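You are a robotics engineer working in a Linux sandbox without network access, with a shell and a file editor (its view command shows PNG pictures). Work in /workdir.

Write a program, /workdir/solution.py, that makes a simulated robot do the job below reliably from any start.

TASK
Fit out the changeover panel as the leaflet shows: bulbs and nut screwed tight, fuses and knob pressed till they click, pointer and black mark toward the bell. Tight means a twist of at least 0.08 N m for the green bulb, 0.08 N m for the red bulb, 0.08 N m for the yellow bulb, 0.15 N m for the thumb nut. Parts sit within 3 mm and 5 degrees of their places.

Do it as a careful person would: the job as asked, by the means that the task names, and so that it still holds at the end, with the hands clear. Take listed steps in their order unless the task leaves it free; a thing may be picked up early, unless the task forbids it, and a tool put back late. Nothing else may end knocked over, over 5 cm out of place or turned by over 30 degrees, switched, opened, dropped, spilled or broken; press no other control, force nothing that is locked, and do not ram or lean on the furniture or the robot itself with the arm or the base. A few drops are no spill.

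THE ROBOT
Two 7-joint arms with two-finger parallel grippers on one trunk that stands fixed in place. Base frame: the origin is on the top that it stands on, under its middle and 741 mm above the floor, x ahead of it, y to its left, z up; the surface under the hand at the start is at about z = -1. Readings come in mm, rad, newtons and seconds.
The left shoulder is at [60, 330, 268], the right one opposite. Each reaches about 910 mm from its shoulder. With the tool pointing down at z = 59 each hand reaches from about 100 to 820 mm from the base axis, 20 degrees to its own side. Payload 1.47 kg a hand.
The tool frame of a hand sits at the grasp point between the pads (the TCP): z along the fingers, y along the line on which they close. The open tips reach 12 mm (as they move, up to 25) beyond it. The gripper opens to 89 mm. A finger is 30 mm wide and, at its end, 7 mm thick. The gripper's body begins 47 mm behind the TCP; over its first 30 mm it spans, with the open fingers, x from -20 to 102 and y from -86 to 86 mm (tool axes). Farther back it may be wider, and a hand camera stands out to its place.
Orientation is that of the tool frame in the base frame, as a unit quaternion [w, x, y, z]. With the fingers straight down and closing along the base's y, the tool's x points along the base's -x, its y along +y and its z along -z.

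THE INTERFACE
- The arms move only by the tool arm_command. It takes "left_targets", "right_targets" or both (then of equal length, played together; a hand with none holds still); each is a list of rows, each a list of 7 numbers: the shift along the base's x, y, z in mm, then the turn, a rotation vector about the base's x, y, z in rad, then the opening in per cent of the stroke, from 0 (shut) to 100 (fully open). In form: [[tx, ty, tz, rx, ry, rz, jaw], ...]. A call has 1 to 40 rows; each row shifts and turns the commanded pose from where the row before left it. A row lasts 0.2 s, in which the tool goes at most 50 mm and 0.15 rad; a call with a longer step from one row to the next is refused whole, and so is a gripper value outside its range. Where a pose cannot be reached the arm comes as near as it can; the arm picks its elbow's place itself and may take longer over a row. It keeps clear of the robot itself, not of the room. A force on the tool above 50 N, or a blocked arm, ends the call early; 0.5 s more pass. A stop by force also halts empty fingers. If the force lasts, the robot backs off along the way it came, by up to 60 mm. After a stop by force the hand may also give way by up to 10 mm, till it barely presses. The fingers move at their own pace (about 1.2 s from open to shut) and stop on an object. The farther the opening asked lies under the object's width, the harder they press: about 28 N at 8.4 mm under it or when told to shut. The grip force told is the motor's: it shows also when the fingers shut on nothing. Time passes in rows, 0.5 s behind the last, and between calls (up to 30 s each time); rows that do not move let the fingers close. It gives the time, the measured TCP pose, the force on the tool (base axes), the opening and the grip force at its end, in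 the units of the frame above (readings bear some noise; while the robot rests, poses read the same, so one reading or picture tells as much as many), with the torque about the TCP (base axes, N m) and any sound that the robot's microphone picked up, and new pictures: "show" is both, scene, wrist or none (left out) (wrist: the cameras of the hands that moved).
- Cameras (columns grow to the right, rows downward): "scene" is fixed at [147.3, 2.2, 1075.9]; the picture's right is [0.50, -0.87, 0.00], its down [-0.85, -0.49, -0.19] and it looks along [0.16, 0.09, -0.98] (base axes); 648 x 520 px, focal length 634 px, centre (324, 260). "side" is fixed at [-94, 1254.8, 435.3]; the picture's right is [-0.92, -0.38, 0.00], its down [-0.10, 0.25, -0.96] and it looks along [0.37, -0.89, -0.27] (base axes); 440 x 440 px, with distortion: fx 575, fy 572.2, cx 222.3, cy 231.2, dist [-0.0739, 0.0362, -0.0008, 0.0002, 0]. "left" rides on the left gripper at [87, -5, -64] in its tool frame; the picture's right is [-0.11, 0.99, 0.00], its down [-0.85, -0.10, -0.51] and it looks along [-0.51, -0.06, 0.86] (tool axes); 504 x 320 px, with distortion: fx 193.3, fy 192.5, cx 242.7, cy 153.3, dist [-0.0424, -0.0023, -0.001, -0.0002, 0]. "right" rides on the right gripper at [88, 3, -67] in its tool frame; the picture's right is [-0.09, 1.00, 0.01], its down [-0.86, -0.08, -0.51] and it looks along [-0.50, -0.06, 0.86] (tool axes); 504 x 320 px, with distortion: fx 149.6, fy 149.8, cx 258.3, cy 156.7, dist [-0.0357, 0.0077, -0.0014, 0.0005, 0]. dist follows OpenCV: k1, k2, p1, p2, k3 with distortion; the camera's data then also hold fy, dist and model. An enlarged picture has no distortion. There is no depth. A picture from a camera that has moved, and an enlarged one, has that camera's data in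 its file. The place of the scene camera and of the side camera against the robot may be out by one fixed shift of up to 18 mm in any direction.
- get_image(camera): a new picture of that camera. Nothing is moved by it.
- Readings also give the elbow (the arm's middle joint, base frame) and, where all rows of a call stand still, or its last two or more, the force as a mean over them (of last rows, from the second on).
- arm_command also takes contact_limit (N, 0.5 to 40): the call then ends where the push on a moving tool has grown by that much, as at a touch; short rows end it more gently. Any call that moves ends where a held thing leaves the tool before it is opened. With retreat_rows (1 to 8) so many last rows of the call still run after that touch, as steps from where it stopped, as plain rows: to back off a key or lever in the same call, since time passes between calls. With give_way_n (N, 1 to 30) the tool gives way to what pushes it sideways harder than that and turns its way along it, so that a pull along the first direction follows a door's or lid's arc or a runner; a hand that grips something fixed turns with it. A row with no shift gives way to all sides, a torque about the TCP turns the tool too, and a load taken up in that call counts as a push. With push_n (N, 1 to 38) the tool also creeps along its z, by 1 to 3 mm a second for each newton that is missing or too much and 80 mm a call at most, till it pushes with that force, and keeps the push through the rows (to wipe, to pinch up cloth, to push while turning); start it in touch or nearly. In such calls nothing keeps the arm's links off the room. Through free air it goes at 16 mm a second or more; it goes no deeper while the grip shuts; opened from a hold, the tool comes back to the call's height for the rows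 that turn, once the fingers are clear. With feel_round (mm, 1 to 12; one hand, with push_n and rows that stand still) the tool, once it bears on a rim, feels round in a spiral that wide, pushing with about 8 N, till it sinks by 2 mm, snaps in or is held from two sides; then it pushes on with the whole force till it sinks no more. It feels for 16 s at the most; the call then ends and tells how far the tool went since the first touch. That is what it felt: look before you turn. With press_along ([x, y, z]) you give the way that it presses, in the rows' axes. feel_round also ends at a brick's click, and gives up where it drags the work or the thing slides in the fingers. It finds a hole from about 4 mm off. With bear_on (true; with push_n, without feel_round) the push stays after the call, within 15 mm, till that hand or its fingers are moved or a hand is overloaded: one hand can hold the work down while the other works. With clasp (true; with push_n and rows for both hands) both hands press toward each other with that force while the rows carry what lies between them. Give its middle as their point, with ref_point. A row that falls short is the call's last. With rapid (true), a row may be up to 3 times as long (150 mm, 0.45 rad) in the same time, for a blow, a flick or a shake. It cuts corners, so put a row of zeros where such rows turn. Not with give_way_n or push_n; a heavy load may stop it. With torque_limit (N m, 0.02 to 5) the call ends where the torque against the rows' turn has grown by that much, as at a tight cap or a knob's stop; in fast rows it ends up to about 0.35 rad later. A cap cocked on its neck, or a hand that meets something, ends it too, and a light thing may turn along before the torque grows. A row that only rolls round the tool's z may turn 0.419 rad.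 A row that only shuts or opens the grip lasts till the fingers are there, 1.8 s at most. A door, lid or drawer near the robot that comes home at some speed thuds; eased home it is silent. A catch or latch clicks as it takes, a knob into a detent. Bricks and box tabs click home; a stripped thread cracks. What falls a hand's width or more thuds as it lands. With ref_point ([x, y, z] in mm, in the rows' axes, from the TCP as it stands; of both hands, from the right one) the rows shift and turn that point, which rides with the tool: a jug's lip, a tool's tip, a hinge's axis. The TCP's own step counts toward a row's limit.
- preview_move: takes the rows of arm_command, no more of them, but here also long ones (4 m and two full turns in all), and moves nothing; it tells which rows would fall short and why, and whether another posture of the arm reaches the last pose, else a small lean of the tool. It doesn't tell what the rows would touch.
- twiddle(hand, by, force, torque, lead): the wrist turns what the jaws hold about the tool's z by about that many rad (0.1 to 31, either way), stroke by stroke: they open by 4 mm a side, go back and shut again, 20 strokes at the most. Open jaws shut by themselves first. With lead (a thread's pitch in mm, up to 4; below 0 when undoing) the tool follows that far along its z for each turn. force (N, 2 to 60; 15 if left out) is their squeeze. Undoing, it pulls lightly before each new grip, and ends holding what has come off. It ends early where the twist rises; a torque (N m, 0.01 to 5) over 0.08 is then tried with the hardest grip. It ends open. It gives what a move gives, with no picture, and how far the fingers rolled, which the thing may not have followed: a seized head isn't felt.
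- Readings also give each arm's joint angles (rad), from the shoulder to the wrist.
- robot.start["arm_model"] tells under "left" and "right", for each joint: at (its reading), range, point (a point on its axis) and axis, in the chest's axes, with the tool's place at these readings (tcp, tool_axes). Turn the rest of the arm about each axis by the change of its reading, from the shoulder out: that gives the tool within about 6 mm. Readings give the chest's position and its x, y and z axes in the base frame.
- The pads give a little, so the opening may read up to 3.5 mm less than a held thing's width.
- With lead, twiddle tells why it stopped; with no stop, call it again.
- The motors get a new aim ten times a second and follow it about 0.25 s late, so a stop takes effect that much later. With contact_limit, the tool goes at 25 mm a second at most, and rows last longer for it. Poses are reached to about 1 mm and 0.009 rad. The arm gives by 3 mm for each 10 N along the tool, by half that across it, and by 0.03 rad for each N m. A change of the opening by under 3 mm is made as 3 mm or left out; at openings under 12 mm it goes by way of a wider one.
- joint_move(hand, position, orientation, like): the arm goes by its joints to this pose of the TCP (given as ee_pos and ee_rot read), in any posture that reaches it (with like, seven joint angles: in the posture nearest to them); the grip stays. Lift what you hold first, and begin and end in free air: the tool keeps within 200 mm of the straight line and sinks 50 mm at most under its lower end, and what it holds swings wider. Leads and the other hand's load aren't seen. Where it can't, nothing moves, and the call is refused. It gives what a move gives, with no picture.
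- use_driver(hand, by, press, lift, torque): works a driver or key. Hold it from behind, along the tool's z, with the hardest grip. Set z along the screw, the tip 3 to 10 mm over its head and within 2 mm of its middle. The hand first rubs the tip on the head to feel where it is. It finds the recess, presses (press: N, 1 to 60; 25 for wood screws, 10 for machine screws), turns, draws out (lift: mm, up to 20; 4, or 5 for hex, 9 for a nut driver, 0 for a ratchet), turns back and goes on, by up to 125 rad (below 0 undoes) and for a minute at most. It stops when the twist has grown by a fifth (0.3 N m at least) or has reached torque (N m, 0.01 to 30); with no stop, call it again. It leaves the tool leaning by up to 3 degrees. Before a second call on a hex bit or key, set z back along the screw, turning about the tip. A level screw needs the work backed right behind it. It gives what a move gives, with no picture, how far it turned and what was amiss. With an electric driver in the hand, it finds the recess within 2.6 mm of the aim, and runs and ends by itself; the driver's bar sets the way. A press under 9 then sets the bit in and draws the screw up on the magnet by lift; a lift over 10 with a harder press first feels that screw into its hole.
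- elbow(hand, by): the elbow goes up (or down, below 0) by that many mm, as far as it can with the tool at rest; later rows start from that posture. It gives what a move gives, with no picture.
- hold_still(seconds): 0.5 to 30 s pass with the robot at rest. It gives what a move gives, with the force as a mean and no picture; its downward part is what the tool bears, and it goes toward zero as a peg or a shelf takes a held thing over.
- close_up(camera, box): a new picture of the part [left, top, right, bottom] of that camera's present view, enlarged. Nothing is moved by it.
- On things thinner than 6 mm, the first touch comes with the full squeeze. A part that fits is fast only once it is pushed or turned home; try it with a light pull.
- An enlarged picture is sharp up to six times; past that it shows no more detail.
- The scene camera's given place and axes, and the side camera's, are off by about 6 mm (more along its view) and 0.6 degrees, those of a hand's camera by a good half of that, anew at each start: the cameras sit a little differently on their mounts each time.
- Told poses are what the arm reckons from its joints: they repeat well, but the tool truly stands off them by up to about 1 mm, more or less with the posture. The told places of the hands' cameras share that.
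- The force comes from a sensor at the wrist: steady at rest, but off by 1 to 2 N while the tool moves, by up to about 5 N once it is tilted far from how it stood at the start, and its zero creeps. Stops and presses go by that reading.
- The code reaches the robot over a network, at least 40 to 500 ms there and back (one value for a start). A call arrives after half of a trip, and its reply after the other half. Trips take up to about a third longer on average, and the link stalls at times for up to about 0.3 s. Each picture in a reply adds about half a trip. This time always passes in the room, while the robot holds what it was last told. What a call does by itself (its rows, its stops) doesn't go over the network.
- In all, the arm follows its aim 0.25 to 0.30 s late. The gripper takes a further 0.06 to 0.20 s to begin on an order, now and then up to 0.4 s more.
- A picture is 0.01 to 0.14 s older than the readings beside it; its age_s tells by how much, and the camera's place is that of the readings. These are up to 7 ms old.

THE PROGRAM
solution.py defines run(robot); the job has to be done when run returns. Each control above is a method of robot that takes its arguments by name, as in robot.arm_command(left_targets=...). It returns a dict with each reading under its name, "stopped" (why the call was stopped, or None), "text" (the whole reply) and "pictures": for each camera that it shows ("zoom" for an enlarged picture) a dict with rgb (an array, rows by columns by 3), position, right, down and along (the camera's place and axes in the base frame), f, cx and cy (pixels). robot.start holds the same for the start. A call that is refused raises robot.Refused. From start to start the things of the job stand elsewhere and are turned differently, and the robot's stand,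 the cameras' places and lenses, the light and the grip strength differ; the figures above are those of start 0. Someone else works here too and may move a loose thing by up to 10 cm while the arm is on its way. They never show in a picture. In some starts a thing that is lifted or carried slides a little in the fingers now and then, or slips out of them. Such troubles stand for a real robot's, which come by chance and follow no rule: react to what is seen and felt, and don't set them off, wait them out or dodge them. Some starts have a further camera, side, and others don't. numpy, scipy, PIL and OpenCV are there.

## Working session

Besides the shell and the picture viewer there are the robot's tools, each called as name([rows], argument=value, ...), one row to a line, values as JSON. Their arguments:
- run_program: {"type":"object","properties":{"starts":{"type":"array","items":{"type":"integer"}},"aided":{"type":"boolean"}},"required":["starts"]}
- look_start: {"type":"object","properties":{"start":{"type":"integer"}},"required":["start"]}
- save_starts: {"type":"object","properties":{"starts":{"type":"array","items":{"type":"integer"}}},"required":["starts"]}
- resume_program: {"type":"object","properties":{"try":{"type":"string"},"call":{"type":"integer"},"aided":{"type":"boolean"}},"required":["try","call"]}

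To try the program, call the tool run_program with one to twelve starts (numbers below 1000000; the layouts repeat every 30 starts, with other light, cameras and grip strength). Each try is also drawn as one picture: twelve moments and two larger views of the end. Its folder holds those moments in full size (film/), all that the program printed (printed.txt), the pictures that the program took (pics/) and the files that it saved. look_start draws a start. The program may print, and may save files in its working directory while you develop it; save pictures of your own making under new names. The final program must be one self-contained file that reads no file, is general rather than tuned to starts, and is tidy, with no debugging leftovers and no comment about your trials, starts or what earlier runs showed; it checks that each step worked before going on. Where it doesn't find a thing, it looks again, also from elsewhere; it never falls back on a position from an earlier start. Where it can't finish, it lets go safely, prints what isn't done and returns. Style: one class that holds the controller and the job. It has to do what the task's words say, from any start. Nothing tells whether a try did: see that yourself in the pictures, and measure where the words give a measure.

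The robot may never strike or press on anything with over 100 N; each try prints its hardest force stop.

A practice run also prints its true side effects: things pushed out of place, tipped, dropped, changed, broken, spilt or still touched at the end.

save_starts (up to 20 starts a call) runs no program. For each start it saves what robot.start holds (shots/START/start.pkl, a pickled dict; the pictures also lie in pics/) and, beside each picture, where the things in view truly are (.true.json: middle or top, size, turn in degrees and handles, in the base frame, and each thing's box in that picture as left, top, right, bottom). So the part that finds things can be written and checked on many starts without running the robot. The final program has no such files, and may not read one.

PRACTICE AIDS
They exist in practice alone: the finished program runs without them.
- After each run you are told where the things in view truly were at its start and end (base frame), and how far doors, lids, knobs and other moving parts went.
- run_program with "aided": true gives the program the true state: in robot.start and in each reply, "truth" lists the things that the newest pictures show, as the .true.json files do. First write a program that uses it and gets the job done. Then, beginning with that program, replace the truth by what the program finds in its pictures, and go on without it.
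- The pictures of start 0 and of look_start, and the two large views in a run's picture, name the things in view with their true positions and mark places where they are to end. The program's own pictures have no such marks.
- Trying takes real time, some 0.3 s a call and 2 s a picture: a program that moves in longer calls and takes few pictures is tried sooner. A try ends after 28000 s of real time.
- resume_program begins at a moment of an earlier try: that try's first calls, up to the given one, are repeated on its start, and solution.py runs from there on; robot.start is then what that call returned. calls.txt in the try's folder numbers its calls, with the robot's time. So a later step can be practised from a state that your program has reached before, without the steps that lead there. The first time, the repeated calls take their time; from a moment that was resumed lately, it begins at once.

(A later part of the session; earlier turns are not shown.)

```bash
cd /workdir && cat src/a_head.py src/b_kit.py src/d_arm.py
```

```text
"""Fits out the changeover panel with two arms, in the order of its leaflet.

Lengths are in mm, angles in rad unless a name says degrees, and a pose is a 4 x 4 matrix.
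The functions model the kit, the cameras and the arms; the class Fitter does the job.
"""
import itertools
import re
from types import SimpleNamespace

import cv2
import numpy as np
from scipy import ndimage
from scipy.spatial import ConvexHull
from scipy.spatial.transform import Rotation

# ---------------------------------------------------------------- poses

X, Y, Z = np.eye(3)
DOWN = np.diag([-1.0, 1.0, -1.0, 1.0])


def shift(*offset):
    pose = np.eye(4)
    pose[:3, 3] = offset
    return pose


def spin(vector):
    pose = np.eye(4)
    pose[:3, :3] = cv2.Rodrigues(np.array(vector, float))[0]
    return pose


def turn(axis, degrees):
    return spin(axis * np.radians(degrees))


def inverse(pose):
    back = np.eye(4)
    back[:3, :3] = pose[:3, :3].T
    back[:3, 3] = -pose[:3, :3].T @ pose[:3, 3]
    return back


def apply(pose, points):
    return np.asarray(points, float) @ pose[:3, :3].T + pose[:3, 3]


def nudged(pose, step):
    """The pose shifted by step[:3] and turned about its own origin by step[3:], in outer axes."""
    moved = spin(step[3:6]) @ pose
    moved[:3, 3] = pose[:3, 3] + step[:3]
    return moved


def step_to(start, goal):
    """The step that nudges start into goal."""
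    rotation = Rotation.from_matrix(goal[:3, :3] @ start[:3, :3].T).as_rotvec()
    return np.r_[goal[:3, 3] - start[:3, 3], rotation]


def norm(vectors):
    return np.linalg.norm(vectors, axis=-1)


def heading(vector):
    return np.degrees(np.arctan2(vector[1], vector[0]))


def degrees_between(a, b):
    return np.degrees(np.arccos(np.clip(np.dot(a, b) / norm(a) / norm(b), -1, 1)))


def raised(pose, height):
    return shift(0, 0, height) @ pose


# ---------------------------------------------------------------- shapes

def box(width, length, bottom, top, x=0.0, y=0.0, rounding=0.0):
    """Corner points of a box, or of a flat rectangle where bottom and top agree."""
    half = np.array([width, length, top - bottom]) / 2
    signs = np.array(list(itertools.product((-1, 1), repeat=3)))
    bulges = np.array(list(itertools.product((0, 1), repeat=3))[1:], float)
    bulges *= rounding / norm(bulges)[:, None]
    points = (signs[:, None] * (half - rounding + bulges)).reshape(-1, 3)
    return (points if rounding else points[::len(bulges)]) + [x, y, (top + bottom) / 2]


def lathe(*profile, x=0.0, y=0.0, sides=32):
    """Points of a round body from its (radius, height) pairs; one pair makes a flat disc."""
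    angles = np.arange(sides) * 2 * np.pi / sides
    return np.vstack([np.c_[x + r * np.cos(angles), y + r * np.sin(angles), np.full(sides, z)]
                      for r, z in profile])


def hull_planes(points):
    """Rows [normal, offset] of a convex body's faces; a point inside gives values below zero."""
    return np.unique(ConvexHull(points).equations.round(3), axis=0)


def shape(solids, marks=(), hidden=(), is_black=False):
    """A model made of convex solids, flat marks on them, and solids that only hide things."""
    pieces = [*solids, *marks]
    ends = np.cumsum([len(piece) for piece in pieces])
    return SimpleNamespace(points=np.vstack(pieces), spans=list(zip([0, *ends], ends)),
                           solids=[*solids, *hidden], is_black=is_black,
                           hulls=[hull_planes(solid) for solid in (*solids, *hidden)])


# ---------------------------------------------------------------- the kit

# The panel's frame: origin under its middle, y from the fuses toward the lamps and the bell.
COLUMNS = {"green": -124.8, "red": -57.8, "yellow": 9.2}
BOARD_TOP, BASE_TOP, SOCKET_TOP, COVER_TOP, SHOULDER_TOP, STUD_TOP = 22, 42, 49, 52, 52, 65
BASE_Y, SOCKET_Y = -50, 70
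SWITCH, POST = {"x": 108, "y": -50}, {"x": 108, "y": 64}


def panel_shape():
    solids = [box(330, 220, 0, BOARD_TOP, rounding=2),
              box(46.4, 58.4, BOARD_TOP - 2, 48, rounding=1.5, **SWITCH),
              lathe((3, 48), (3, 63.6), (1.9, STUD_TOP), sides=16, **SWITCH),
              lathe((17, BOARD_TOP), (17, 40), **POST),
              lathe((7, 40), (7, SHOULDER_TOP), **POST),
              lathe((2.9, SHOULDER_TOP), (2.9, 63.6), (1.9, STUD_TOP), sides=16, **POST)]
    marks = [lathe((17, 40), **POST), lathe((7, SHOULDER_TOP), **POST)]
    marks += [lathe((3, 48.2), x=SWITCH["x"] + dx, y=SWITCH["y"] + dy, sides=16)
              for dx in (-14, 0, 14) for dy in (-20, 20)]
    for x in COLUMNS.values():
        socket = {"x": x, "y": SOCKET_Y}
        solids += [lathe((22, BOARD_TOP), (22, 26), (14.5, 31), **socket),
                   lathe((14, 31), (14, SOCKET_TOP), **socket),
                   box(32, 72, BOARD_TOP, BASE_TOP - 0.2, x, BASE_Y)]
        marks += [lathe((22, 26), **socket), lathe((14, SOCKET_TOP), **socket),
                  lathe((8, SOCKET_TOP), **socket),
                  box(32, 72, BASE_TOP - 0.2, BASE_TOP - 0.2, x, BASE_Y),
                  box(10.6, 44.4, BASE_TOP - 0.2, BASE_TOP - 0.2, x, BASE_Y)]
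        marks += [lathe((2.5, BASE_TOP + 0.2), x=x, y=BASE_Y + dy, sides=16) for dy in (-31, 31)]
    return shape(solids, marks)


LEAFLET_LEAN = shift(0, -76, 0) @ turn(X, 60)
# Each part's frame: origin under its middle and z up, as it sits on the panel.
SHAPES = {
    "panel": panel_shape(),
    "leaflet": shape([apply(LEAFLET_LEAN, box(420, 304, -2, 0, 0, 152))]),
    "tea glass": shape([lathe((30, 0), (52, 19))], [lathe((52, 19))], [lathe((25, 0), (25, 90))]),
    "tin": shape([lathe((37, 0), (37, 108))], [lathe((37, 108))]),
    "bulb block": shape([box(45, 200, 0, 24)],
                        [box(45, 200, 24, 24), *(lathe((7.4, 24), y=y) for y in (-68, 0, 68))]),
    "grooved block": shape([box(44, 210, 0, 19)], [box(16.5, 210, 19, 19, x) for x in (-13.75, 13.75)]),
    "fuse": shape([box(10, 44, 0, 12, rounding=1), box(22, 52, 12, 20, rounding=1.8),
                   box(16.2, 40, 20, 36, rounding=2.8)], [box(4, 26, 36.2, 36.2)]),
    "cover": shape([box(54, 66, 0, 30)],
                   [box(54, 66, 0, 0), box(54, 66, 30, 30), lathe((4.4, 30)), box(7, 12, 30.2, 30.2, 0, 25.6),
                    *(box(7, 7, 30.2, 30.2, x, y) for x, y in ((22, 0), (-22, 0), (0, -25)))]),
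    "knob": shape([lathe((15.1, 0), (15.1, 5)), box(12, 32, 4, 21.2, rounding=1.2)],
                  [box(4.2, 14.2, 21.4, 21.4, 0, 8)], is_black=True),
    "gong": shape([lathe((28.1, 0), (28, 10), (25.8, 14), (18, 17.3), (10, 19.2), (3.2, 20), sides=48)],
                  [lathe((28.1, 0), sides=48), lathe((3.2, 20))]),
    "nut": shape([lathe((11.4, 0), (11.4, 14))], [lathe((11.4, 14)), lathe((3.1, 14)), lathe((3.1, 0))]),
    "bulb": shape([lathe((5.9, 0), (6.9, 1), (6.9, 15.2)), lathe((11, 15.2), (14.1, 23.4)),
                   lathe((14.1, 23.4), (14.1, 53), (13.6, 56), (10.8, 59.5), (5.6, 60.7))]),
}

# Points of each part and the colour that shows there; a bulb's glass has the bulb's own colour.
TINTS = {
    "fuse": {"yellow": [(0, -12, 4), (0, 12, 4)], "pale": [(0, -10, 30), (0, 10, 30), (0, 23, 16), (0, -23, 16)]},
    "cover": {"red": [(0, -25, 30)], "green": [(-22, 0, 30)], "yellow": [(22, 0, 30)]},
    "knob": {"pale": [(0, 5, 21.3), (0, 11, 21.3)], "dark": [(0, -5, 21), (0, -11, 21)]},
    "gong": {},
    "nut": {"yellow": [(7, 0, 13), (-7, 0, 13), (0, 7, 13), (0, -7, 13)]},
    "bulb": {None: [(0, 0, 36), (0, 0, 44), (0, 0, 52)]},
}
ON_SIDE = turn(Y, -90)
ROUND = ("gong", "nut", "bulb")
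MARKED = ("cover", "knob")


def lying(kind, attitude, yaws):
    """Poses of a thing that rests on the origin in an attitude, turned by each of yaws degrees."""
    points = apply(attitude, SHAPES[kind].points)
    low, high = points.min(0), points.max(0)
    return [turn(Z, yaw) @ shift(*-(low + high)[:2] / 2, -low[2]) @ attitude for yaw in yaws]


def stances(kind):
    """The poses in which a thing may lie on the table."""
    yaws = [0] if kind in ("gong", "nut", "tin", "tea glass") else range(0, 180, 3) if "block" in kind else range(0, 360, 10)
    return lying(kind, ON_SIDE if kind in ("fuse", "bulb") else np.eye(4), yaws)


def any_stances(kind):
    """Poses, some 15 degrees apart, for every way in which a part may have come to rest."""
    poses = []
    for tilt in range(0, 91 if kind == "nut" else 181, 15):
        count = 1 if kind in ROUND else max(1, 2 * round(5 * np.sin(np.radians(tilt)) + 0.3))
        for roll in np.arange(count) * 180 / count:
            poses += lying(kind, turn(Y, -tilt) @ turn(Z, roll), range(0, 360, 10))
    return np.array(poses)


def middle_of(kind, pose):
    points = SHAPES[kind].points
    return apply(pose, (points.min(0) + points.max(0)) / 2)


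def tilt_of(pose):
    return degrees_between(pose[:3, 2], Z)


def plainest(kind, pose):
    """Of the poses in which a symmetrical part looks the same, the one whose x and z point up the most."""
    yaws = range(360) if kind in ROUND else (0, 180) if kind == "fuse" else (0,)
    if kind == "nut" and pose[2, 2] < 0:
        pose = pose @ shift(*2 * middle_of(kind, np.eye(4))) @ turn(X, 180)
    return max((pose @ turn(Z, yaw) for yaw in yaws), key=lambda twin: twin[2, 0])


def seat(kind, x, y, z, yaws, rim, rest=0.0, push=5, colour=None, clicks=0, lead=None, torque=None):
    """A part's place on the panel, with each pose in which it fits there.

    Off its hole the part stops rim mm too high; in its hole it rests that high till it is fastened.
    """
    return SimpleNamespace(kind=kind, colour=colour, name=" ".join(filter(None, (colour, kind))),
                           poses=np.array([shift(x, y, z) @ turn(Z, yaw) for yaw in yaws]),
                           rim=rim, rest=rest, push=push, clicks=clicks, lead=lead, torque=torque)


ANY_WAY = range(0, 360, 15)
SEATS = [*(seat("fuse", x, BASE_Y, 30, (0, 180), rim=12, rest=6, push=12, clicks=24) for x in COLUMNS.values()),
         seat("cover", **SWITCH, z=BOARD_TOP, yaws=[0], rim=26),
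         seat("knob", **SWITCH, z=52.8, yaws=[0], rim=12, rest=1.5, push=9, clicks=34),
         seat("gong", **POST, z=35, yaws=ANY_WAY, rim=13),
         seat("nut", **POST, z=55, yaws=ANY_WAY, rim=10, rest=5.3, lead=1.0, torque=0.22),
         *(seat("bulb", x, SOCKET_Y, 33.5, ANY_WAY, rim=15.5, rest=7, colour=colour, lead=2.8, torque=0.12)
           for colour, x in COLUMNS.items())]


def grip(frames, width, face, avoid=None, cost=0.0):
    """A way to pinch a part along the y of each frame: pads on the face and off what is wider.

    Both are given as (half width, bottom, top) in the frame's x and z.
    """
    def spread(half, bottom, top):
        return np.array([(x, 0, z) for x in np.linspace(-half, half, 7) for z in np.linspace(bottom, top, 7)])

    return SimpleNamespace(frames=frames, width=width, face=spread(*face), avoid=avoid and spread(*avoid),
                           cost=cost)


def endwise(length):
    return [shift(0, 0, length / 2) @ turn(X, way) for way in (90, -90)]


ALONG, ACROSS, AROUND = ([turn(Z, yaw) for yaw in yaws] for yaws in ((0, 180), (90, 270), ANY_WAY))
GRIPS = {
    "fuse": [grip(ALONG, 40, (7, 25, 35), (11, 0, 20)), grip(ALONG, 52, (10, 13, 19)),
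             grip(ACROSS, 16, (10, 23, 35), (26, 0, 20)), grip(endwise(36), 36, (4, -10, 10), cost=0.5)],
    "cover": [grip(ALONG, 66, (10, 13, 29)), grip(ACROSS, 54, (10, 13, 29))],
    "knob": [grip(ACROSS, 12, (10, 9, 20), (15, 0, 5)), grip(ALONG, 32, (5, 6, 20), cost=2)],
    "gong": [grip(AROUND, 56, (0, 4, 10))],
    "nut": [grip(AROUND, 22.5, (0, 4, 14))],
    "bulb": [grip(AROUND, 28, (0, 28, 50)), grip(endwise(61), 61, (3, -3, 3), cost=1)],
}

# ---------------------------------------------------------------- arms and hands

STROKE = 88.8
# Balls that fill the right arm's links, which the left arm mirrors:
# (joints before the link, x, y, z from the shoulder at zero angles, radius).
LINK_BALLS = np.array([
    (0, 0, 0, -230, 50), (0, 0, 0, -175, 48), (0, 0, 0, -120, 48), (1, 0, 0, -60, 50),
    (1, 0, 0, 0, 52), (1, 0, 40, 0, 50),
    (2, 0, 80, 0, 50), (2, 0, 80, 55, 45), (2, 0, 50, 110, 48), (2, 0, 0, 135, 48), (2, 0, 0, 185, 46),
    (3, 15, 0, 240, 48), (3, 52, 0, 293, 50), (3, 52, -35, 293, 46),
    (4, 52, -75, 293, 44), (4, 20, -80, 330, 40), (4, -20, -65, 370, 46), (4, -25, 0, 385, 48),
    (4, -25, 0, 435, 44),
    (5, -25, -5, 485, 46), (5, -25, -50, 530, 38), (5, -25, -68, 585, 36), (5, -25, -62, 635, 42),
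    (6, -25, -15, 635, 44), (6, -25, 30, 635, 44), (6, -63, 0, 635, 44), (6, -101, 0, 625, 46),
    (6, -101, 0, 665, 44), (6, -101, 0, 710, 44)], float)


def tip_reach(opening):
    """How far the fingertips stand beyond the TCP; their links swing them forward as they shut."""
    return np.sqrt(55.0 ** 2 - (35.5 - (STROKE - opening) / 2) ** 2) - 30.0


def make_arm(model, chest):
    """An arm's joint axes and tool pose at zero angles, in the base frame."""
    tool = shift(*model["tcp"])
    tool[:3, :3] = Rotation.from_matrix(np.transpose(model["tool_axes"])).as_matrix()
    axes = np.array(model["axis"]) @ chest[:3, :3].T
    arm = SimpleNamespace(axes=axes / norm(axes)[:, None], points=apply(chest, model["point"]),
                          tool=chest @ tool, limits=np.array(model["range"]).T)
    links = link_poses(arm, -np.array([model["at"]]))[0]
    arm.axes = np.einsum("kij,kj->ki", links[:7, :3, :3], arm.axes)
    arm.points = np.array([apply(link, point) for link, point in zip(links, arm.points)])
    arm.tool = links[7] @ arm.tool
    arm.shoulder = arm.points[1]
    arm.side = np.sign(arm.shoulder[1])
    arm.balls = arm.shoulder + LINK_BALLS[:, 1:4] * [1, -arm.side, 1]
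    return arm


def link_poses(arm, angles):
    """For each row of joint angles, how each of the eight links has moved from zero angles."""
    poses = np.tile(np.eye(4), (len(angles), 8, 1, 1))
    for joint, (axis, point) in enumerate(zip(arm.axes, arm.points)):
        cross = np.cross(np.eye(3), axis)
        angle = angles[:, joint, None, None]
        move = poses[:, 0].copy()
        move[:, :3, :3] += np.sin(angle) * cross + (1 - np.cos(angle)) * (cross @ cross)
        move[:, :3, 3] = point - move[:, :3, :3] @ point
        poses[:, joint + 1] = poses[:, joint] @ move
    return poses


def tool_poses(arm, angles):
    return link_poses(arm, np.atleast_2d(angles))[:, 7] @ arm.tool


def link_centres(arm, angles):
    links = link_poses(arm, np.atleast_2d(angles))[:, LINK_BALLS[:, 0].astype(int)]
    return np.einsum("nbij,bj->nbi", links[..., :3, :3], arm.balls) + links[..., :3, 3]


def solve_joints(arm, goals, seeds, rounds=30):
    """Joint angles near the seeds that put the tool at the goal poses, and which of them do."""
    angles = np.array(seeds, float)
    ease = np.array([1, 1, 0.3, 1, 1, 1, 1])
    for _ in range(rounds):
        links = link_poses(arm, angles)
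        tool = links[:, 7] @ arm.tool
        twist = Rotation.from_matrix(goals[:, :3, :3] @ tool[:, :3, :3].transpose(0, 2, 1)).as_rotvec()
        error = np.c_[(goals[:, :3, 3] - tool[:, :3, 3]) / 300, twist]
        axes = np.einsum("nkij,kj->nki", links[:, :7, :3, :3], arm.axes)
        pivots = np.einsum("nkij,kj->nki", links[:, :7, :3, :3], arm.points) + links[:, :7, :3, 3]
        rates = np.concatenate([np.cross(axes, tool[:, None, :3, 3] - pivots) / 300, axes], 2)
        eased = rates * ease[:, None]
        step = (eased @ np.linalg.solve(rates.transpose(0, 2, 1) @ eased + 0.002 * np.eye(6),
                                        error[..., None]))[..., 0]
        angles += step * np.minimum(1, 0.4 / (np.abs(step).max(1, keepdims=True) + 1e-9))
        angles[:, :6] = np.clip(angles[:, :6], arm.limits[0, :6] + 0.08, arm.limits[1, :6] - 0.08)
    angles[:, 6] = (angles[:, 6] + np.pi) % (2 * np.pi) - np.pi
    return angles, (norm(error) < 0.002) & (np.abs(angles[:, 6]) < arm.limits[1, 6] - 0.15)


def seed_joints(arm, goals, swing):
    """Postures to start solving from: toward the wrist's goal, the elbow swung outward."""
    wrist = goals[:, :3, 3] - 247 * goals[:, :3, 2] - arm.shoulder
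    seeds = np.tile([0, 0, -swing, 2.3, 0, 1.0, 0], (len(goals), 1))
    seeds[:, 0] = -arm.side * np.arctan2(wrist[:, 1], wrist[:, 0]) + swing
    seeds[:, 1] = (norm(wrist[:, :2]) - 480) / 280
    return seeds


def straight_legs(arm, start, goal):
    """Postures up to the goal, so close together that the tool swings and sinks little between them."""
    track = tool_poses(arm, np.linspace(start, goal, 21))[:, :3, 3]
    swing = norm(track - np.linspace(track[0], track[-1], 21)).max()
    if swing < 120 and track[:, 2].min() > min(track[0, 2], track[-1, 2]) - 25:
        return [goal]
    return straight_legs(arm, start, (start + goal) / 2) + straight_legs(arm, (start + goal) / 2, goal)


def hand_balls(opening):
    """Balls (x, y, z, radius in the tool frame) that fill a hand; all but the fingers' are generous."""
    tip, gap = tip_reach(opening), opening / 2
    finger = [(x, gap + y, tip, 0) for x in (-15, 15) for y in (0, 6)]
    finger += [(x, gap + 3.5, tip - z, 3.5) for x in (-11.5, -4, 4, 11.5) for z in (3.5, 10)]
    finger += [(x, gap + 5.5, tip - z, 6) for x in (-9, 0, 9) for z in (18, 28)]
    finger += [(x, gap + 10, tip - 43, 11) for x in (-6, 6)]
    finger += [(0, gap + 22, tip - 57, 17), (0, gap + 28, tip - 74, 19)]
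    side = np.array(finger + [(0, 30, -66, 25), (0, 22, -95, 34), (0, 14, -130, 43), (-52, 12, -110, 28)])
    middle = [(0, 0, -66, 24), (0, 0, -170, 50), (96, 0, -74, 25), (70, 0, -97, 15), (50, 0, -115, 15)]
    return np.vstack([side, side * [1, -1, 1, 1], middle])


def hand_screens(opening):
    """Convex solids (tool frame) of a hand that its own camera cannot see through."""
    tip, gap = tip_reach(opening), opening / 2
    pad = box(32, 8, tip - 40, tip + 1, 0, gap + 4.6)
    link = np.vstack([box(20, 12, tip - 10, tip - 10, 0, gap + 7), box(34, 24, tip - 40, tip - 40, 0, gap + 13),
                      box(36, gap + 32, tip - 80, tip - 62, 0, gap / 2 + 28)])
    return [pad, pad * [1, -1, 1], link, link * [1, -1, 1], box(50, 108, -150, -44)]


def pinches(way, attitude):
    """Tool poses of one attitude that pinch a grip's face, in the grip's frame, and the cost of each."""
    face = way.face @ attitude[:3, :3]
    aside, deep = (grid.reshape(-1, 1) for grid in np.mgrid[-12:12.1:1.5, 4:34:1.0])
    across, tip = face[:, 0].mean() + aside, face[:, 2].min() + deep

    def inside(points):
        return np.minimum(15 - np.abs(points[:, 0] - across), tip - points[:, 2])

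    firmness = np.clip(inside(face) / 4, 0, 1).mean(1)
    usable = (firmness > 0.05) & (tip[:, 0] < face[:, 2].max() + 8)
    if way.avoid is not None:
        usable &= inside(way.avoid @ attitude[:3, :3]).max(1) < -1.2
    poses = np.tile(attitude, (len(tip), 1, 1))
    poses[:, :3, 3] = apply(attitude, np.c_[across, 0 * tip, tip - tip_reach(way.width)])
    return poses[usable], way.cost + 0.01 * np.abs(aside[usable, 0]) - 0.6 * np.log(firmness[usable])


# ---------------------------------------------------------------- obstacles

def obstacle(pose, points):
    """The upright box around points, or the cylinder where they are a round body."""
    low, high = points.min(0), points.max(0)
    half = (high - low) / 2
    is_round = norm((points - low - half)[:, :2]).max() < 1.01 * half[:2].min()
    return inverse(pose @ shift(*(low + half))), half, is_round


def gaps(obstacles, points, far=150):
    """Distance from each point to the nearest obstacle, up to far; below zero inside one."""
    nearest = np.full(points.shape[:-1], float(far))
    flat = points.reshape(-1, 3)
    middle = flat.mean(0)
    extent = norm(flat - middle).max()
    for into, half, is_round in obstacles:
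        if norm(np.maximum(np.abs(apply(into, middle)) - half, 0)) > extent + far:
            continue
        local = apply(into, points)
        over = np.abs(local) - half
        if is_round:
            over[..., 0], over[..., 1] = norm(local[..., :2]) - half[0], -1e3
        nearest = np.minimum(nearest, norm(np.maximum(over, 0)) + np.minimum(over.max(-1), 0))
    return nearest


def carried(poses, points):
    """The points (rows) as each of the poses places them."""
    return np.einsum("nij,bj->nbi", poses[:, :3, :3], points[:, :3]) + poses[:, None, :3, 3]


TRUNK = [obstacle(np.eye(4), lathe((53, 0), (53, 80))),
         obstacle(np.eye(4), box(194, 60, 75, 110, -12)),
         obstacle(shift(0, 0, 100) @ turn(Y, -14), box(60, 50, 0, 660)),
         obstacle(np.eye(4), box(170, 200, 700, 870, -120)),
         *(obstacle(shift(60, y, 0), foot) for y in (-330, 330)
           for foot in (box(172, 172, -15, 8), lathe((65, 0), (65, 22))))]
```

```bash
cd /workdir && cat src/c_vision.py
```

```text
# ---------------------------------------------------------------- fitting shapes to pictures

def camera_pose(picture):
    pose = shift(*picture["position"])
    u, _, vt = np.linalg.svd(np.array([picture["right"], picture["down"], picture["along"]]).T)
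    pose[:3, :3] = u @ vt
    return pose


def make_view(picture, pose, screens=()):
    """An enlarged picture with its camera's pose and the convex solids (camera frame) in its way."""
    rgb = np.asarray(picture["rgb"], np.float32)
    tone = cv2.GaussianBlur(np.log(rgb + 30), (0, 0), 0.8)
    return SimpleNamespace(rgb=rgb, tone=tone, pose=pose, f=picture["f"],
                           centre=np.array([picture["cx"], picture["cy"]]) - 0.5,
                           size=np.array(rgb.shape[1::-1]),
                           screens=[hull_planes(screen) for screen in screens], own_screens=len(screens))


def project(view, points):
    """Pixels of points that are given in the camera's frame."""
    return view.centre + view.f * points[..., :2] / np.maximum(points[..., 2:], 5.0)


def pixels_of(view, points):
    return project(view, apply(inverse(view.pose), points))


def in_picture(view, pixels, margin=3):
    return ((pixels > margin) & (pixels < view.size - 1 - margin)).all(-1)


def sample(image, pixels):
    grid = np.asarray(pixels, np.float32).reshape(len(pixels), -1, 2)
    values = cv2.remap(image, grid, None, cv2.INTER_LINEAR, borderMode=cv2.BORDER_REPLICATE)
    return values.reshape(pixels.shape[:-1] + image.shape[2:])


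def behind(hulls, eye, points, skin):
    """Which points a convex solid, shrunk by skin, hides from the eye."""
    hidden = np.zeros(len(points), bool)
    for planes in hulls:
        near = planes[:, :3] @ eye + planes[:, 3] + skin
        far = points @ planes[:, :3].T + planes[:, 3] + skin
        open_to_doubt = np.flatnonzero(~((near > 0) & (far > 0)).any(1))
        far = far[open_to_doubt]
        crossing = near / (near - far + 1e-12)
        enter = np.where(near > 0, crossing, 0).max(1)
        leave = np.where(far > 0, crossing, 1).min(1)
        hidden[open_to_doubt[enter < leave]] = True
    return hidden


def outline(model, placed, view, spacing=4.0):
    """Samples along the visible edges of a model that is placed in the camera's frame."""
    seen = apply(placed, model.points)
    pixels = project(view, seen)
    firsts, seconds, shares, pieces = [], [], [], []
    for piece, (low, high) in enumerate(model.spans):
        ring = low + cv2.convexHull(pixels[low:high].astype(np.float32), returnPoints=False)[:, 0]
        after = np.roll(ring, -1)
        lengths = np.minimum(norm(pixels[after] - pixels[ring]), 1500.0) + 1e-9
        run = np.cumsum(lengths)
        count = max(8, int(run[-1] / spacing))
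        stations = (np.arange(count) + 0.5) * run[-1] / count
        side = np.searchsorted(run, stations)
        firsts.append(ring[side])
        seconds.append(after[side])
        shares.append(1 - (run[side] - stations) / lengths[side])
        pieces.append(np.full(count, piece))
    first, second, share, piece = map(np.concatenate, (firsts, seconds, shares, pieces))
    points = seen[first] + share[:, None] * (seen[second] - seen[first])
    keep = in_picture(view, project(view, points)) & (np.minimum(seen[first, 2], seen[second, 2]) > 5)
    back = inverse(placed)
    keep[keep] = ~behind(model.hulls, back[:3, 3], apply(back, points[keep]), 0.15)
    keep[keep] = ~behind(view.screens, np.zeros(3), points[keep], 0.0)
    if model.is_black:
        dark = keep & (piece < len(model.solids))
        keep[dark] = ~(behind(model.hulls, back[:3, 3], apply(back, 1.5 * points[dark]), 0.3)
                       | behind(view.screens[:view.own_screens], np.zeros(3), 1.5 * points[dark], 0.0))
    along = (pixels[second] - pixels[first])[keep]
    normals = np.c_[along[:, 1], -along[:, 0]] / (norm(along)[:, None] + 1e-9)
    return SimpleNamespace(first=first[keep], second=second[keep], share=share[keep, None],
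                           piece=piece[keep], normals=normals, pixels=project(view, points[keep]),
                           scale=view.f / points[keep, 2])


def nearest_edges(view, edges, reach):
    """For each sample, the offset (pixels) and strength (0 to 1) of the best edge across it."""
    reach = np.maximum(reach * edges.scale, 1.5)[:, None]
    half = int(min(reach.max(), 40)) + 2
    offsets = np.arange(-half, half + 0.1, 0.5)
    tangents = edges.normals[:, ::-1] * [1, -1]
    line = edges.pixels[:, None] + offsets[:, None] * edges.normals[:, None]
    tone = sum(sample(view.tone, line + k * tangents[:, None]) for k in (-1.5, 0, 1.5)) / 3
    slope = norm(tone[:, 2:] - tone[:, :-2])
    before, here, after = slope[:, :-2], slope[:, 1:-1], slope[:, 2:]
    offsets = offsets[2:-2]
    strength = np.clip(here - 0.015, 0, None) / (here + 0.08) * ((here >= before) & (here > after))
    merit = strength * np.exp(-0.5 * (offsets / reach) ** 2) * (np.abs(offsets) <= reach + 0.5)
    best = np.arange(len(merit)), merit.argmax(1)
    bend = np.minimum(before[best] - 2 * here[best] + after[best], -1e-9)
    fine = np.clip(0.25 * (before[best] - after[best]) / bend, -0.25, 0.25)
    return offsets[best[1]] + fine, strength[best] * (merit[best] > 0)


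def adjust(sightings, spread, reaches, spacing=4.0):
    """Finds the unknowns that lay model edges on picture edges.

    sightings(unknowns) lists (model, its pose in the camera's frame, view); the unknowns start
    at zero and are believed within spread. Edges are sought as far (mm) as each of reaches in
    turn. Gives the unknowns and, for each sighting, how well it matches, from 0 to 1.
    """
    spread = np.asarray(spread, float)
    free = np.flatnonzero(spread)
    unknowns = np.zeros(len(spread))

    def misses(values, targets):
        found = []
        for (model, placed, view), (edges, goal, _) in zip(sightings(values), targets):
            points = model.points[edges.first] * (1 - edges.share) + model.points[edges.second] * edges.share
            found.append((project(view, apply(placed, points)) * edges.normals).sum(1) - goal)
        return found

    for reach in reaches:
        targets = []
        for model, placed, view in sightings(unknowns):
            edges = outline(model, placed, view, spacing)
            offset, strength = nearest_edges(view, edges, reach) if len(edges.pixels) else np.zeros((2, 0))
            targets.append((edges, (edges.pixels * edges.normals).sum(1) + offset, strength))
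        miss = np.concatenate(misses(unknowns, targets))
        strength = np.concatenate([target[2] for target in targets])
        width = np.maximum(0.3 * reach * np.concatenate([target[0].scale for target in targets]), 0.5)
        slopes = np.array([np.concatenate(misses(unknowns + 1e-3 * spread * (np.arange(len(spread)) == k),
                                                 targets)) - miss for k in free]).T / 1e-3
        step = np.zeros(len(free))
        for _ in range(5):
            weight = 0.2 * strength / width ** 2 / (1 + ((miss + slopes @ step) / width / 2) ** 2) ** 2
            step = -np.linalg.solve(slopes.T * weight @ slopes + np.eye(len(free)),
                                    slopes.T @ (weight * miss) + unknowns[free] / spread[free])
        unknowns[free] += step * spread[free]
    matches = [np.sum(np.minimum(2 * strength, 1) * np.exp(-0.5 * (miss / np.maximum(0.3 * edges.scale, 1.2)) ** 2))
               / max(len(miss), 25) for miss, (edges, _, strength) in zip(misses(unknowns, targets), targets)]
    return unknowns, matches


def fit_pose(model, pose, views, spread, reaches, axes=np.eye(4)):
    """Refines a pose, free by spread along and about the given axes. Also gives the match."""
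    middle = shift(*(model.points.min(0) + model.points.max(0)) / 2)
    start, back = inverse(axes) @ pose @ middle, inverse(middle)

    def posed(step):
        return axes @ nudged(start, step) @ back

    step, matches = adjust(lambda step: [(model, inverse(view.pose) @ posed(step), view) for view in views],
                           spread, reaches, spacing=3.0)
    return posed(step), float(np.mean(matches))


def plan_view(view, spot, extent, grain):
    """The view turned straight down and cut to a square around spot, grain mm to the pixel.

    Its field holds the edges' doubled directions, each of a length up to 1.
    """
    pose = shift(*view.pose[:3, 3]) @ DOWN
    local = apply(inverse(pose), spot)
    half = int(extent / grain)
    plan = SimpleNamespace(pose=pose, f=local[2] / grain, centre=half - local[:2] / grain,
                           size=np.array([2 * half + 1] * 2), screens=[], own_screens=0)
    steps = (np.arange(4 * half + 2) - 0.5) * grain / 2 - half * grain
    pixels = pixels_of(view, spot + np.stack(np.broadcast_arrays(-steps, steps[:, None], 0), -1))
    coarseness = view.f / norm(local) * grain / 4
    tone = sample(cv2.GaussianBlur(view.tone, (0, 0), coarseness) if coarseness > 0.8 else view.tone, pixels)
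    dx, dy = (cv2.Sobel(tone, -1, *order) / 4 for order in ((1, 0), (0, 1)))
    power = (dx * dx + dy * dy).sum(2)
    field = np.dstack([(dx * dx - dy * dy).sum(2), 2 * (dx * dy).sum(2)])
    field *= (in_picture(view, pixels) / (power + 0.015))[..., None]
    plan.field = cv2.resize(cv2.GaussianBlur(field, (0, 0), 1.0), tuple(plan.size),
                            interpolation=cv2.INTER_AREA)
    return plan


def score_maps(model, stances, view, spot, radius, grain):
    """How well a model matches in each stance, at each point of a grid within radius of spot."""
    points = carried(np.array(stances), model.points)
    height = points[..., 2].max(1).mean() / 2
    middle = np.array(spot, float) + height * Z
    lean = norm((middle - view.pose[:3, 3])[:2]) / max(view.pose[2, 3] - middle[2], 1)
    size = 1.15 * norm(points[..., :2]).max() + min(lean, 3) * height + 5 * grain
    plan = plan_view(view, middle, radius + size, grain)
    room = int(radius / grain)
    scores = []
    for stance in stances:
        edges = outline(model, inverse(plan.pose) @ shift(*spot) @ stance, plan, spacing=1.0)
        doubled = (edges.normals[:, 0] + 1j * edges.normals[:, 1]) ** 2 / max(len(edges.pixels), 1)
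        stencil = np.zeros((*(plan.size - 2 * room), 2), np.float32)
        column, row = np.clip(np.rint(edges.pixels).astype(int) - room, 0, len(stencil) - 1).T
        np.add.at(stencil, (row, column), np.c_[doubled.real, doubled.imag])
        scores.append(cv2.matchTemplate(plan.field, stencil, cv2.TM_CCORR))
    return np.array(scores)


def peaks_of(scores, stances, spot, grain, count):
    """The best (score, pose) in score maps, each at a place of its own."""
    best = scores.max(0)
    room = len(best) // 2
    peaks = np.argwhere(best == ndimage.maximum_filter(best, 15))
    peaks = peaks[np.argsort(-best[tuple(peaks.T)])[:count]]
    return [(best[row, column], shift(*(spot + grain * np.array([room - column, row - room, 0])))
             @ stances[scores[:, row, column].argmax()]) for row, column in peaks]


def search(model, stances, view, spot, radius, grain, count=1):
    """The likeliest (score, pose) of a model within radius of spot, lying in one of the stances."""
    return peaks_of(score_maps(model, stances, view, spot, radius, grain), stances, spot, grain, count)


def tint_of(rgb):
    """The name of a colour that is given as a multiple of the table's."""
    red, green, blue = rgb
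    if red > 1.7 * green and red > 1.5 * blue:
        return "red"
    if green > 1.3 * red and green > 1.1 * blue:
        return "green"
    if min(red, green) > 1.3 * blue:
        return "yellow"
    return "pale" if rgb.mean() > 1.1 else "dark"


def tint_match(kind, colour, pose, view, grey):
    """The share of a part's visible colour points that have their colour in the view."""
    placed = inverse(view.pose) @ pose
    eye, agreed = inverse(placed)[:3, 3], []
    for tint, points in TINTS.get(kind, {}).items():
        for point in np.array(points, float):
            others = [planes for planes in SHAPES[kind].hulls if (planes @ [*point, 1]).max() > 0]
            seen = apply(placed, point[None])
            pixel = project(view, seen)
            if in_picture(view, pixel) & ~behind(others, eye, point[None], 0) & ~behind(view.screens, 0 * X, seen, 0):
                agreed.append(tint_of((sample(view.rgb, pixel)[0] + 4) / (grey + 4)) == (tint or colour))
    return np.mean(agreed) if agreed else 1.0


def table_grey(view, spot):
    """The table's colour around a spot on it: the median of the duller pixels there."""
    ring = np.vstack([lathe((radius, 0)) for radius in (35, 45, 60, 80)]) + spot
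    pixels = np.clip(pixels_of(view, ring), 0, view.size - 1)
    colours = sample(view.rgb, pixels)
    dull = (np.ptp(colours, axis=1) < 0.3 * colours.max(1)) & (colours.mean(1) > 45) & (colours.mean(1) < 165)
    return np.median(colours[dull], axis=0) if dull.sum() > 10 else np.full(3, 85.0)


def new_part(kind, colour, pose, worth):
    return SimpleNamespace(kind=kind, colour=colour, pose=pose, worth=worth, seat=None, is_examined=False)


def either_way(kind, pose):
    """The pose, and the half turn from it where only the part's marks tell the two apart."""
    return [pose, pose @ turn(Z, 180)] if kind in MARKED else [pose]


def detect(kind, view, spot, radius, count, obstacles=()):
    """What looks like the thing, lying flat within radius of spot and outside the obstacles."""
    found = []
    for score, guess in search(SHAPES[kind], stances(kind), view, spot, radius, 2.5 if "block" in kind else 1.5, count):
        middle = middle_of(kind, guess)
        if score < 0.22 or gaps(obstacles, middle) < 2:
            continue
        grey = table_grey(view, np.r_[middle[:2], spot[2]])
        for start in either_way(kind, guess):
            pose, match = fit_pose(SHAPES[kind], start, [view], [3, 3, 0.5, 0.01, 0.01, 0.15], (3, 2, 1.5, 1, 1))
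            found += [new_part(kind, colour, pose, match + score + tint_match(kind, colour, pose, view, grey) - 1)
                      for colour in (COLUMNS if kind == "bulb" else (None,))]
    return found


def locate(kind, colour, views, spots, obstacles):
    """The likeliest pose of a part that rests anyhow on one of the spots, from views taken all round."""
    model, guesses = SHAPES[kind], []
    for spot in spots:
        poses = any_stances(kind)
        scores = score_maps(model, poses, views[0], spot, 36, 2.0)
        kept = np.argsort(-scores.max((1, 2)))[:500]
        scores = scores[kept] + sum(score_maps(model, poses[kept], view, spot, 36, 2.0) for view in views[1:])
        guesses += [peak for one, pose in zip(scores, poses[kept]) for peak in peaks_of(one[None], [pose], spot, 2.0, 2)]
    tried, found = [], []
    for _, guess in sorted(guesses, key=lambda peak: -peak[0])[:600]:
        points = apply(guess, model.points)
        if (len(tried) == 16 or any(norm(points[:, None] - other).min(1).mean() < 4 for other in tried)
                or gaps(obstacles, points.mean(0)) < 0):
            continue
        tried.append(points)
        rough, _ = fit_pose(model, guess, views, [8, 8, 8, 0.2, 0.2, 0.2], (6, 5, 4, 3, 2))
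        for start in either_way(kind, rough):
            pose, match = fit_pose(model, start, views, [3, 3, 3, 0.1, 0.1, 0.1], (2, 1.5, 1, 0.7))
            tint = np.mean([tint_match(kind, colour, pose, view, table_grey(view, spots[0])) for view in views])
            overlap = max(0, -2 - gaps(obstacles, apply(pose, model.points)).min())
            found.append(new_part(kind, colour, plainest(kind, pose), match + 0.4 * (tint - 1) - 0.02 * overlap))
    LOG("located", [(round(p.worth, 2), round(tilt_of(p.pose))) for p in sorted(found, key=lambda p: -p.worth)[:8]])
    return max(found, key=worth_of, default=None)


def worth_of(part):
    return part.worth
```

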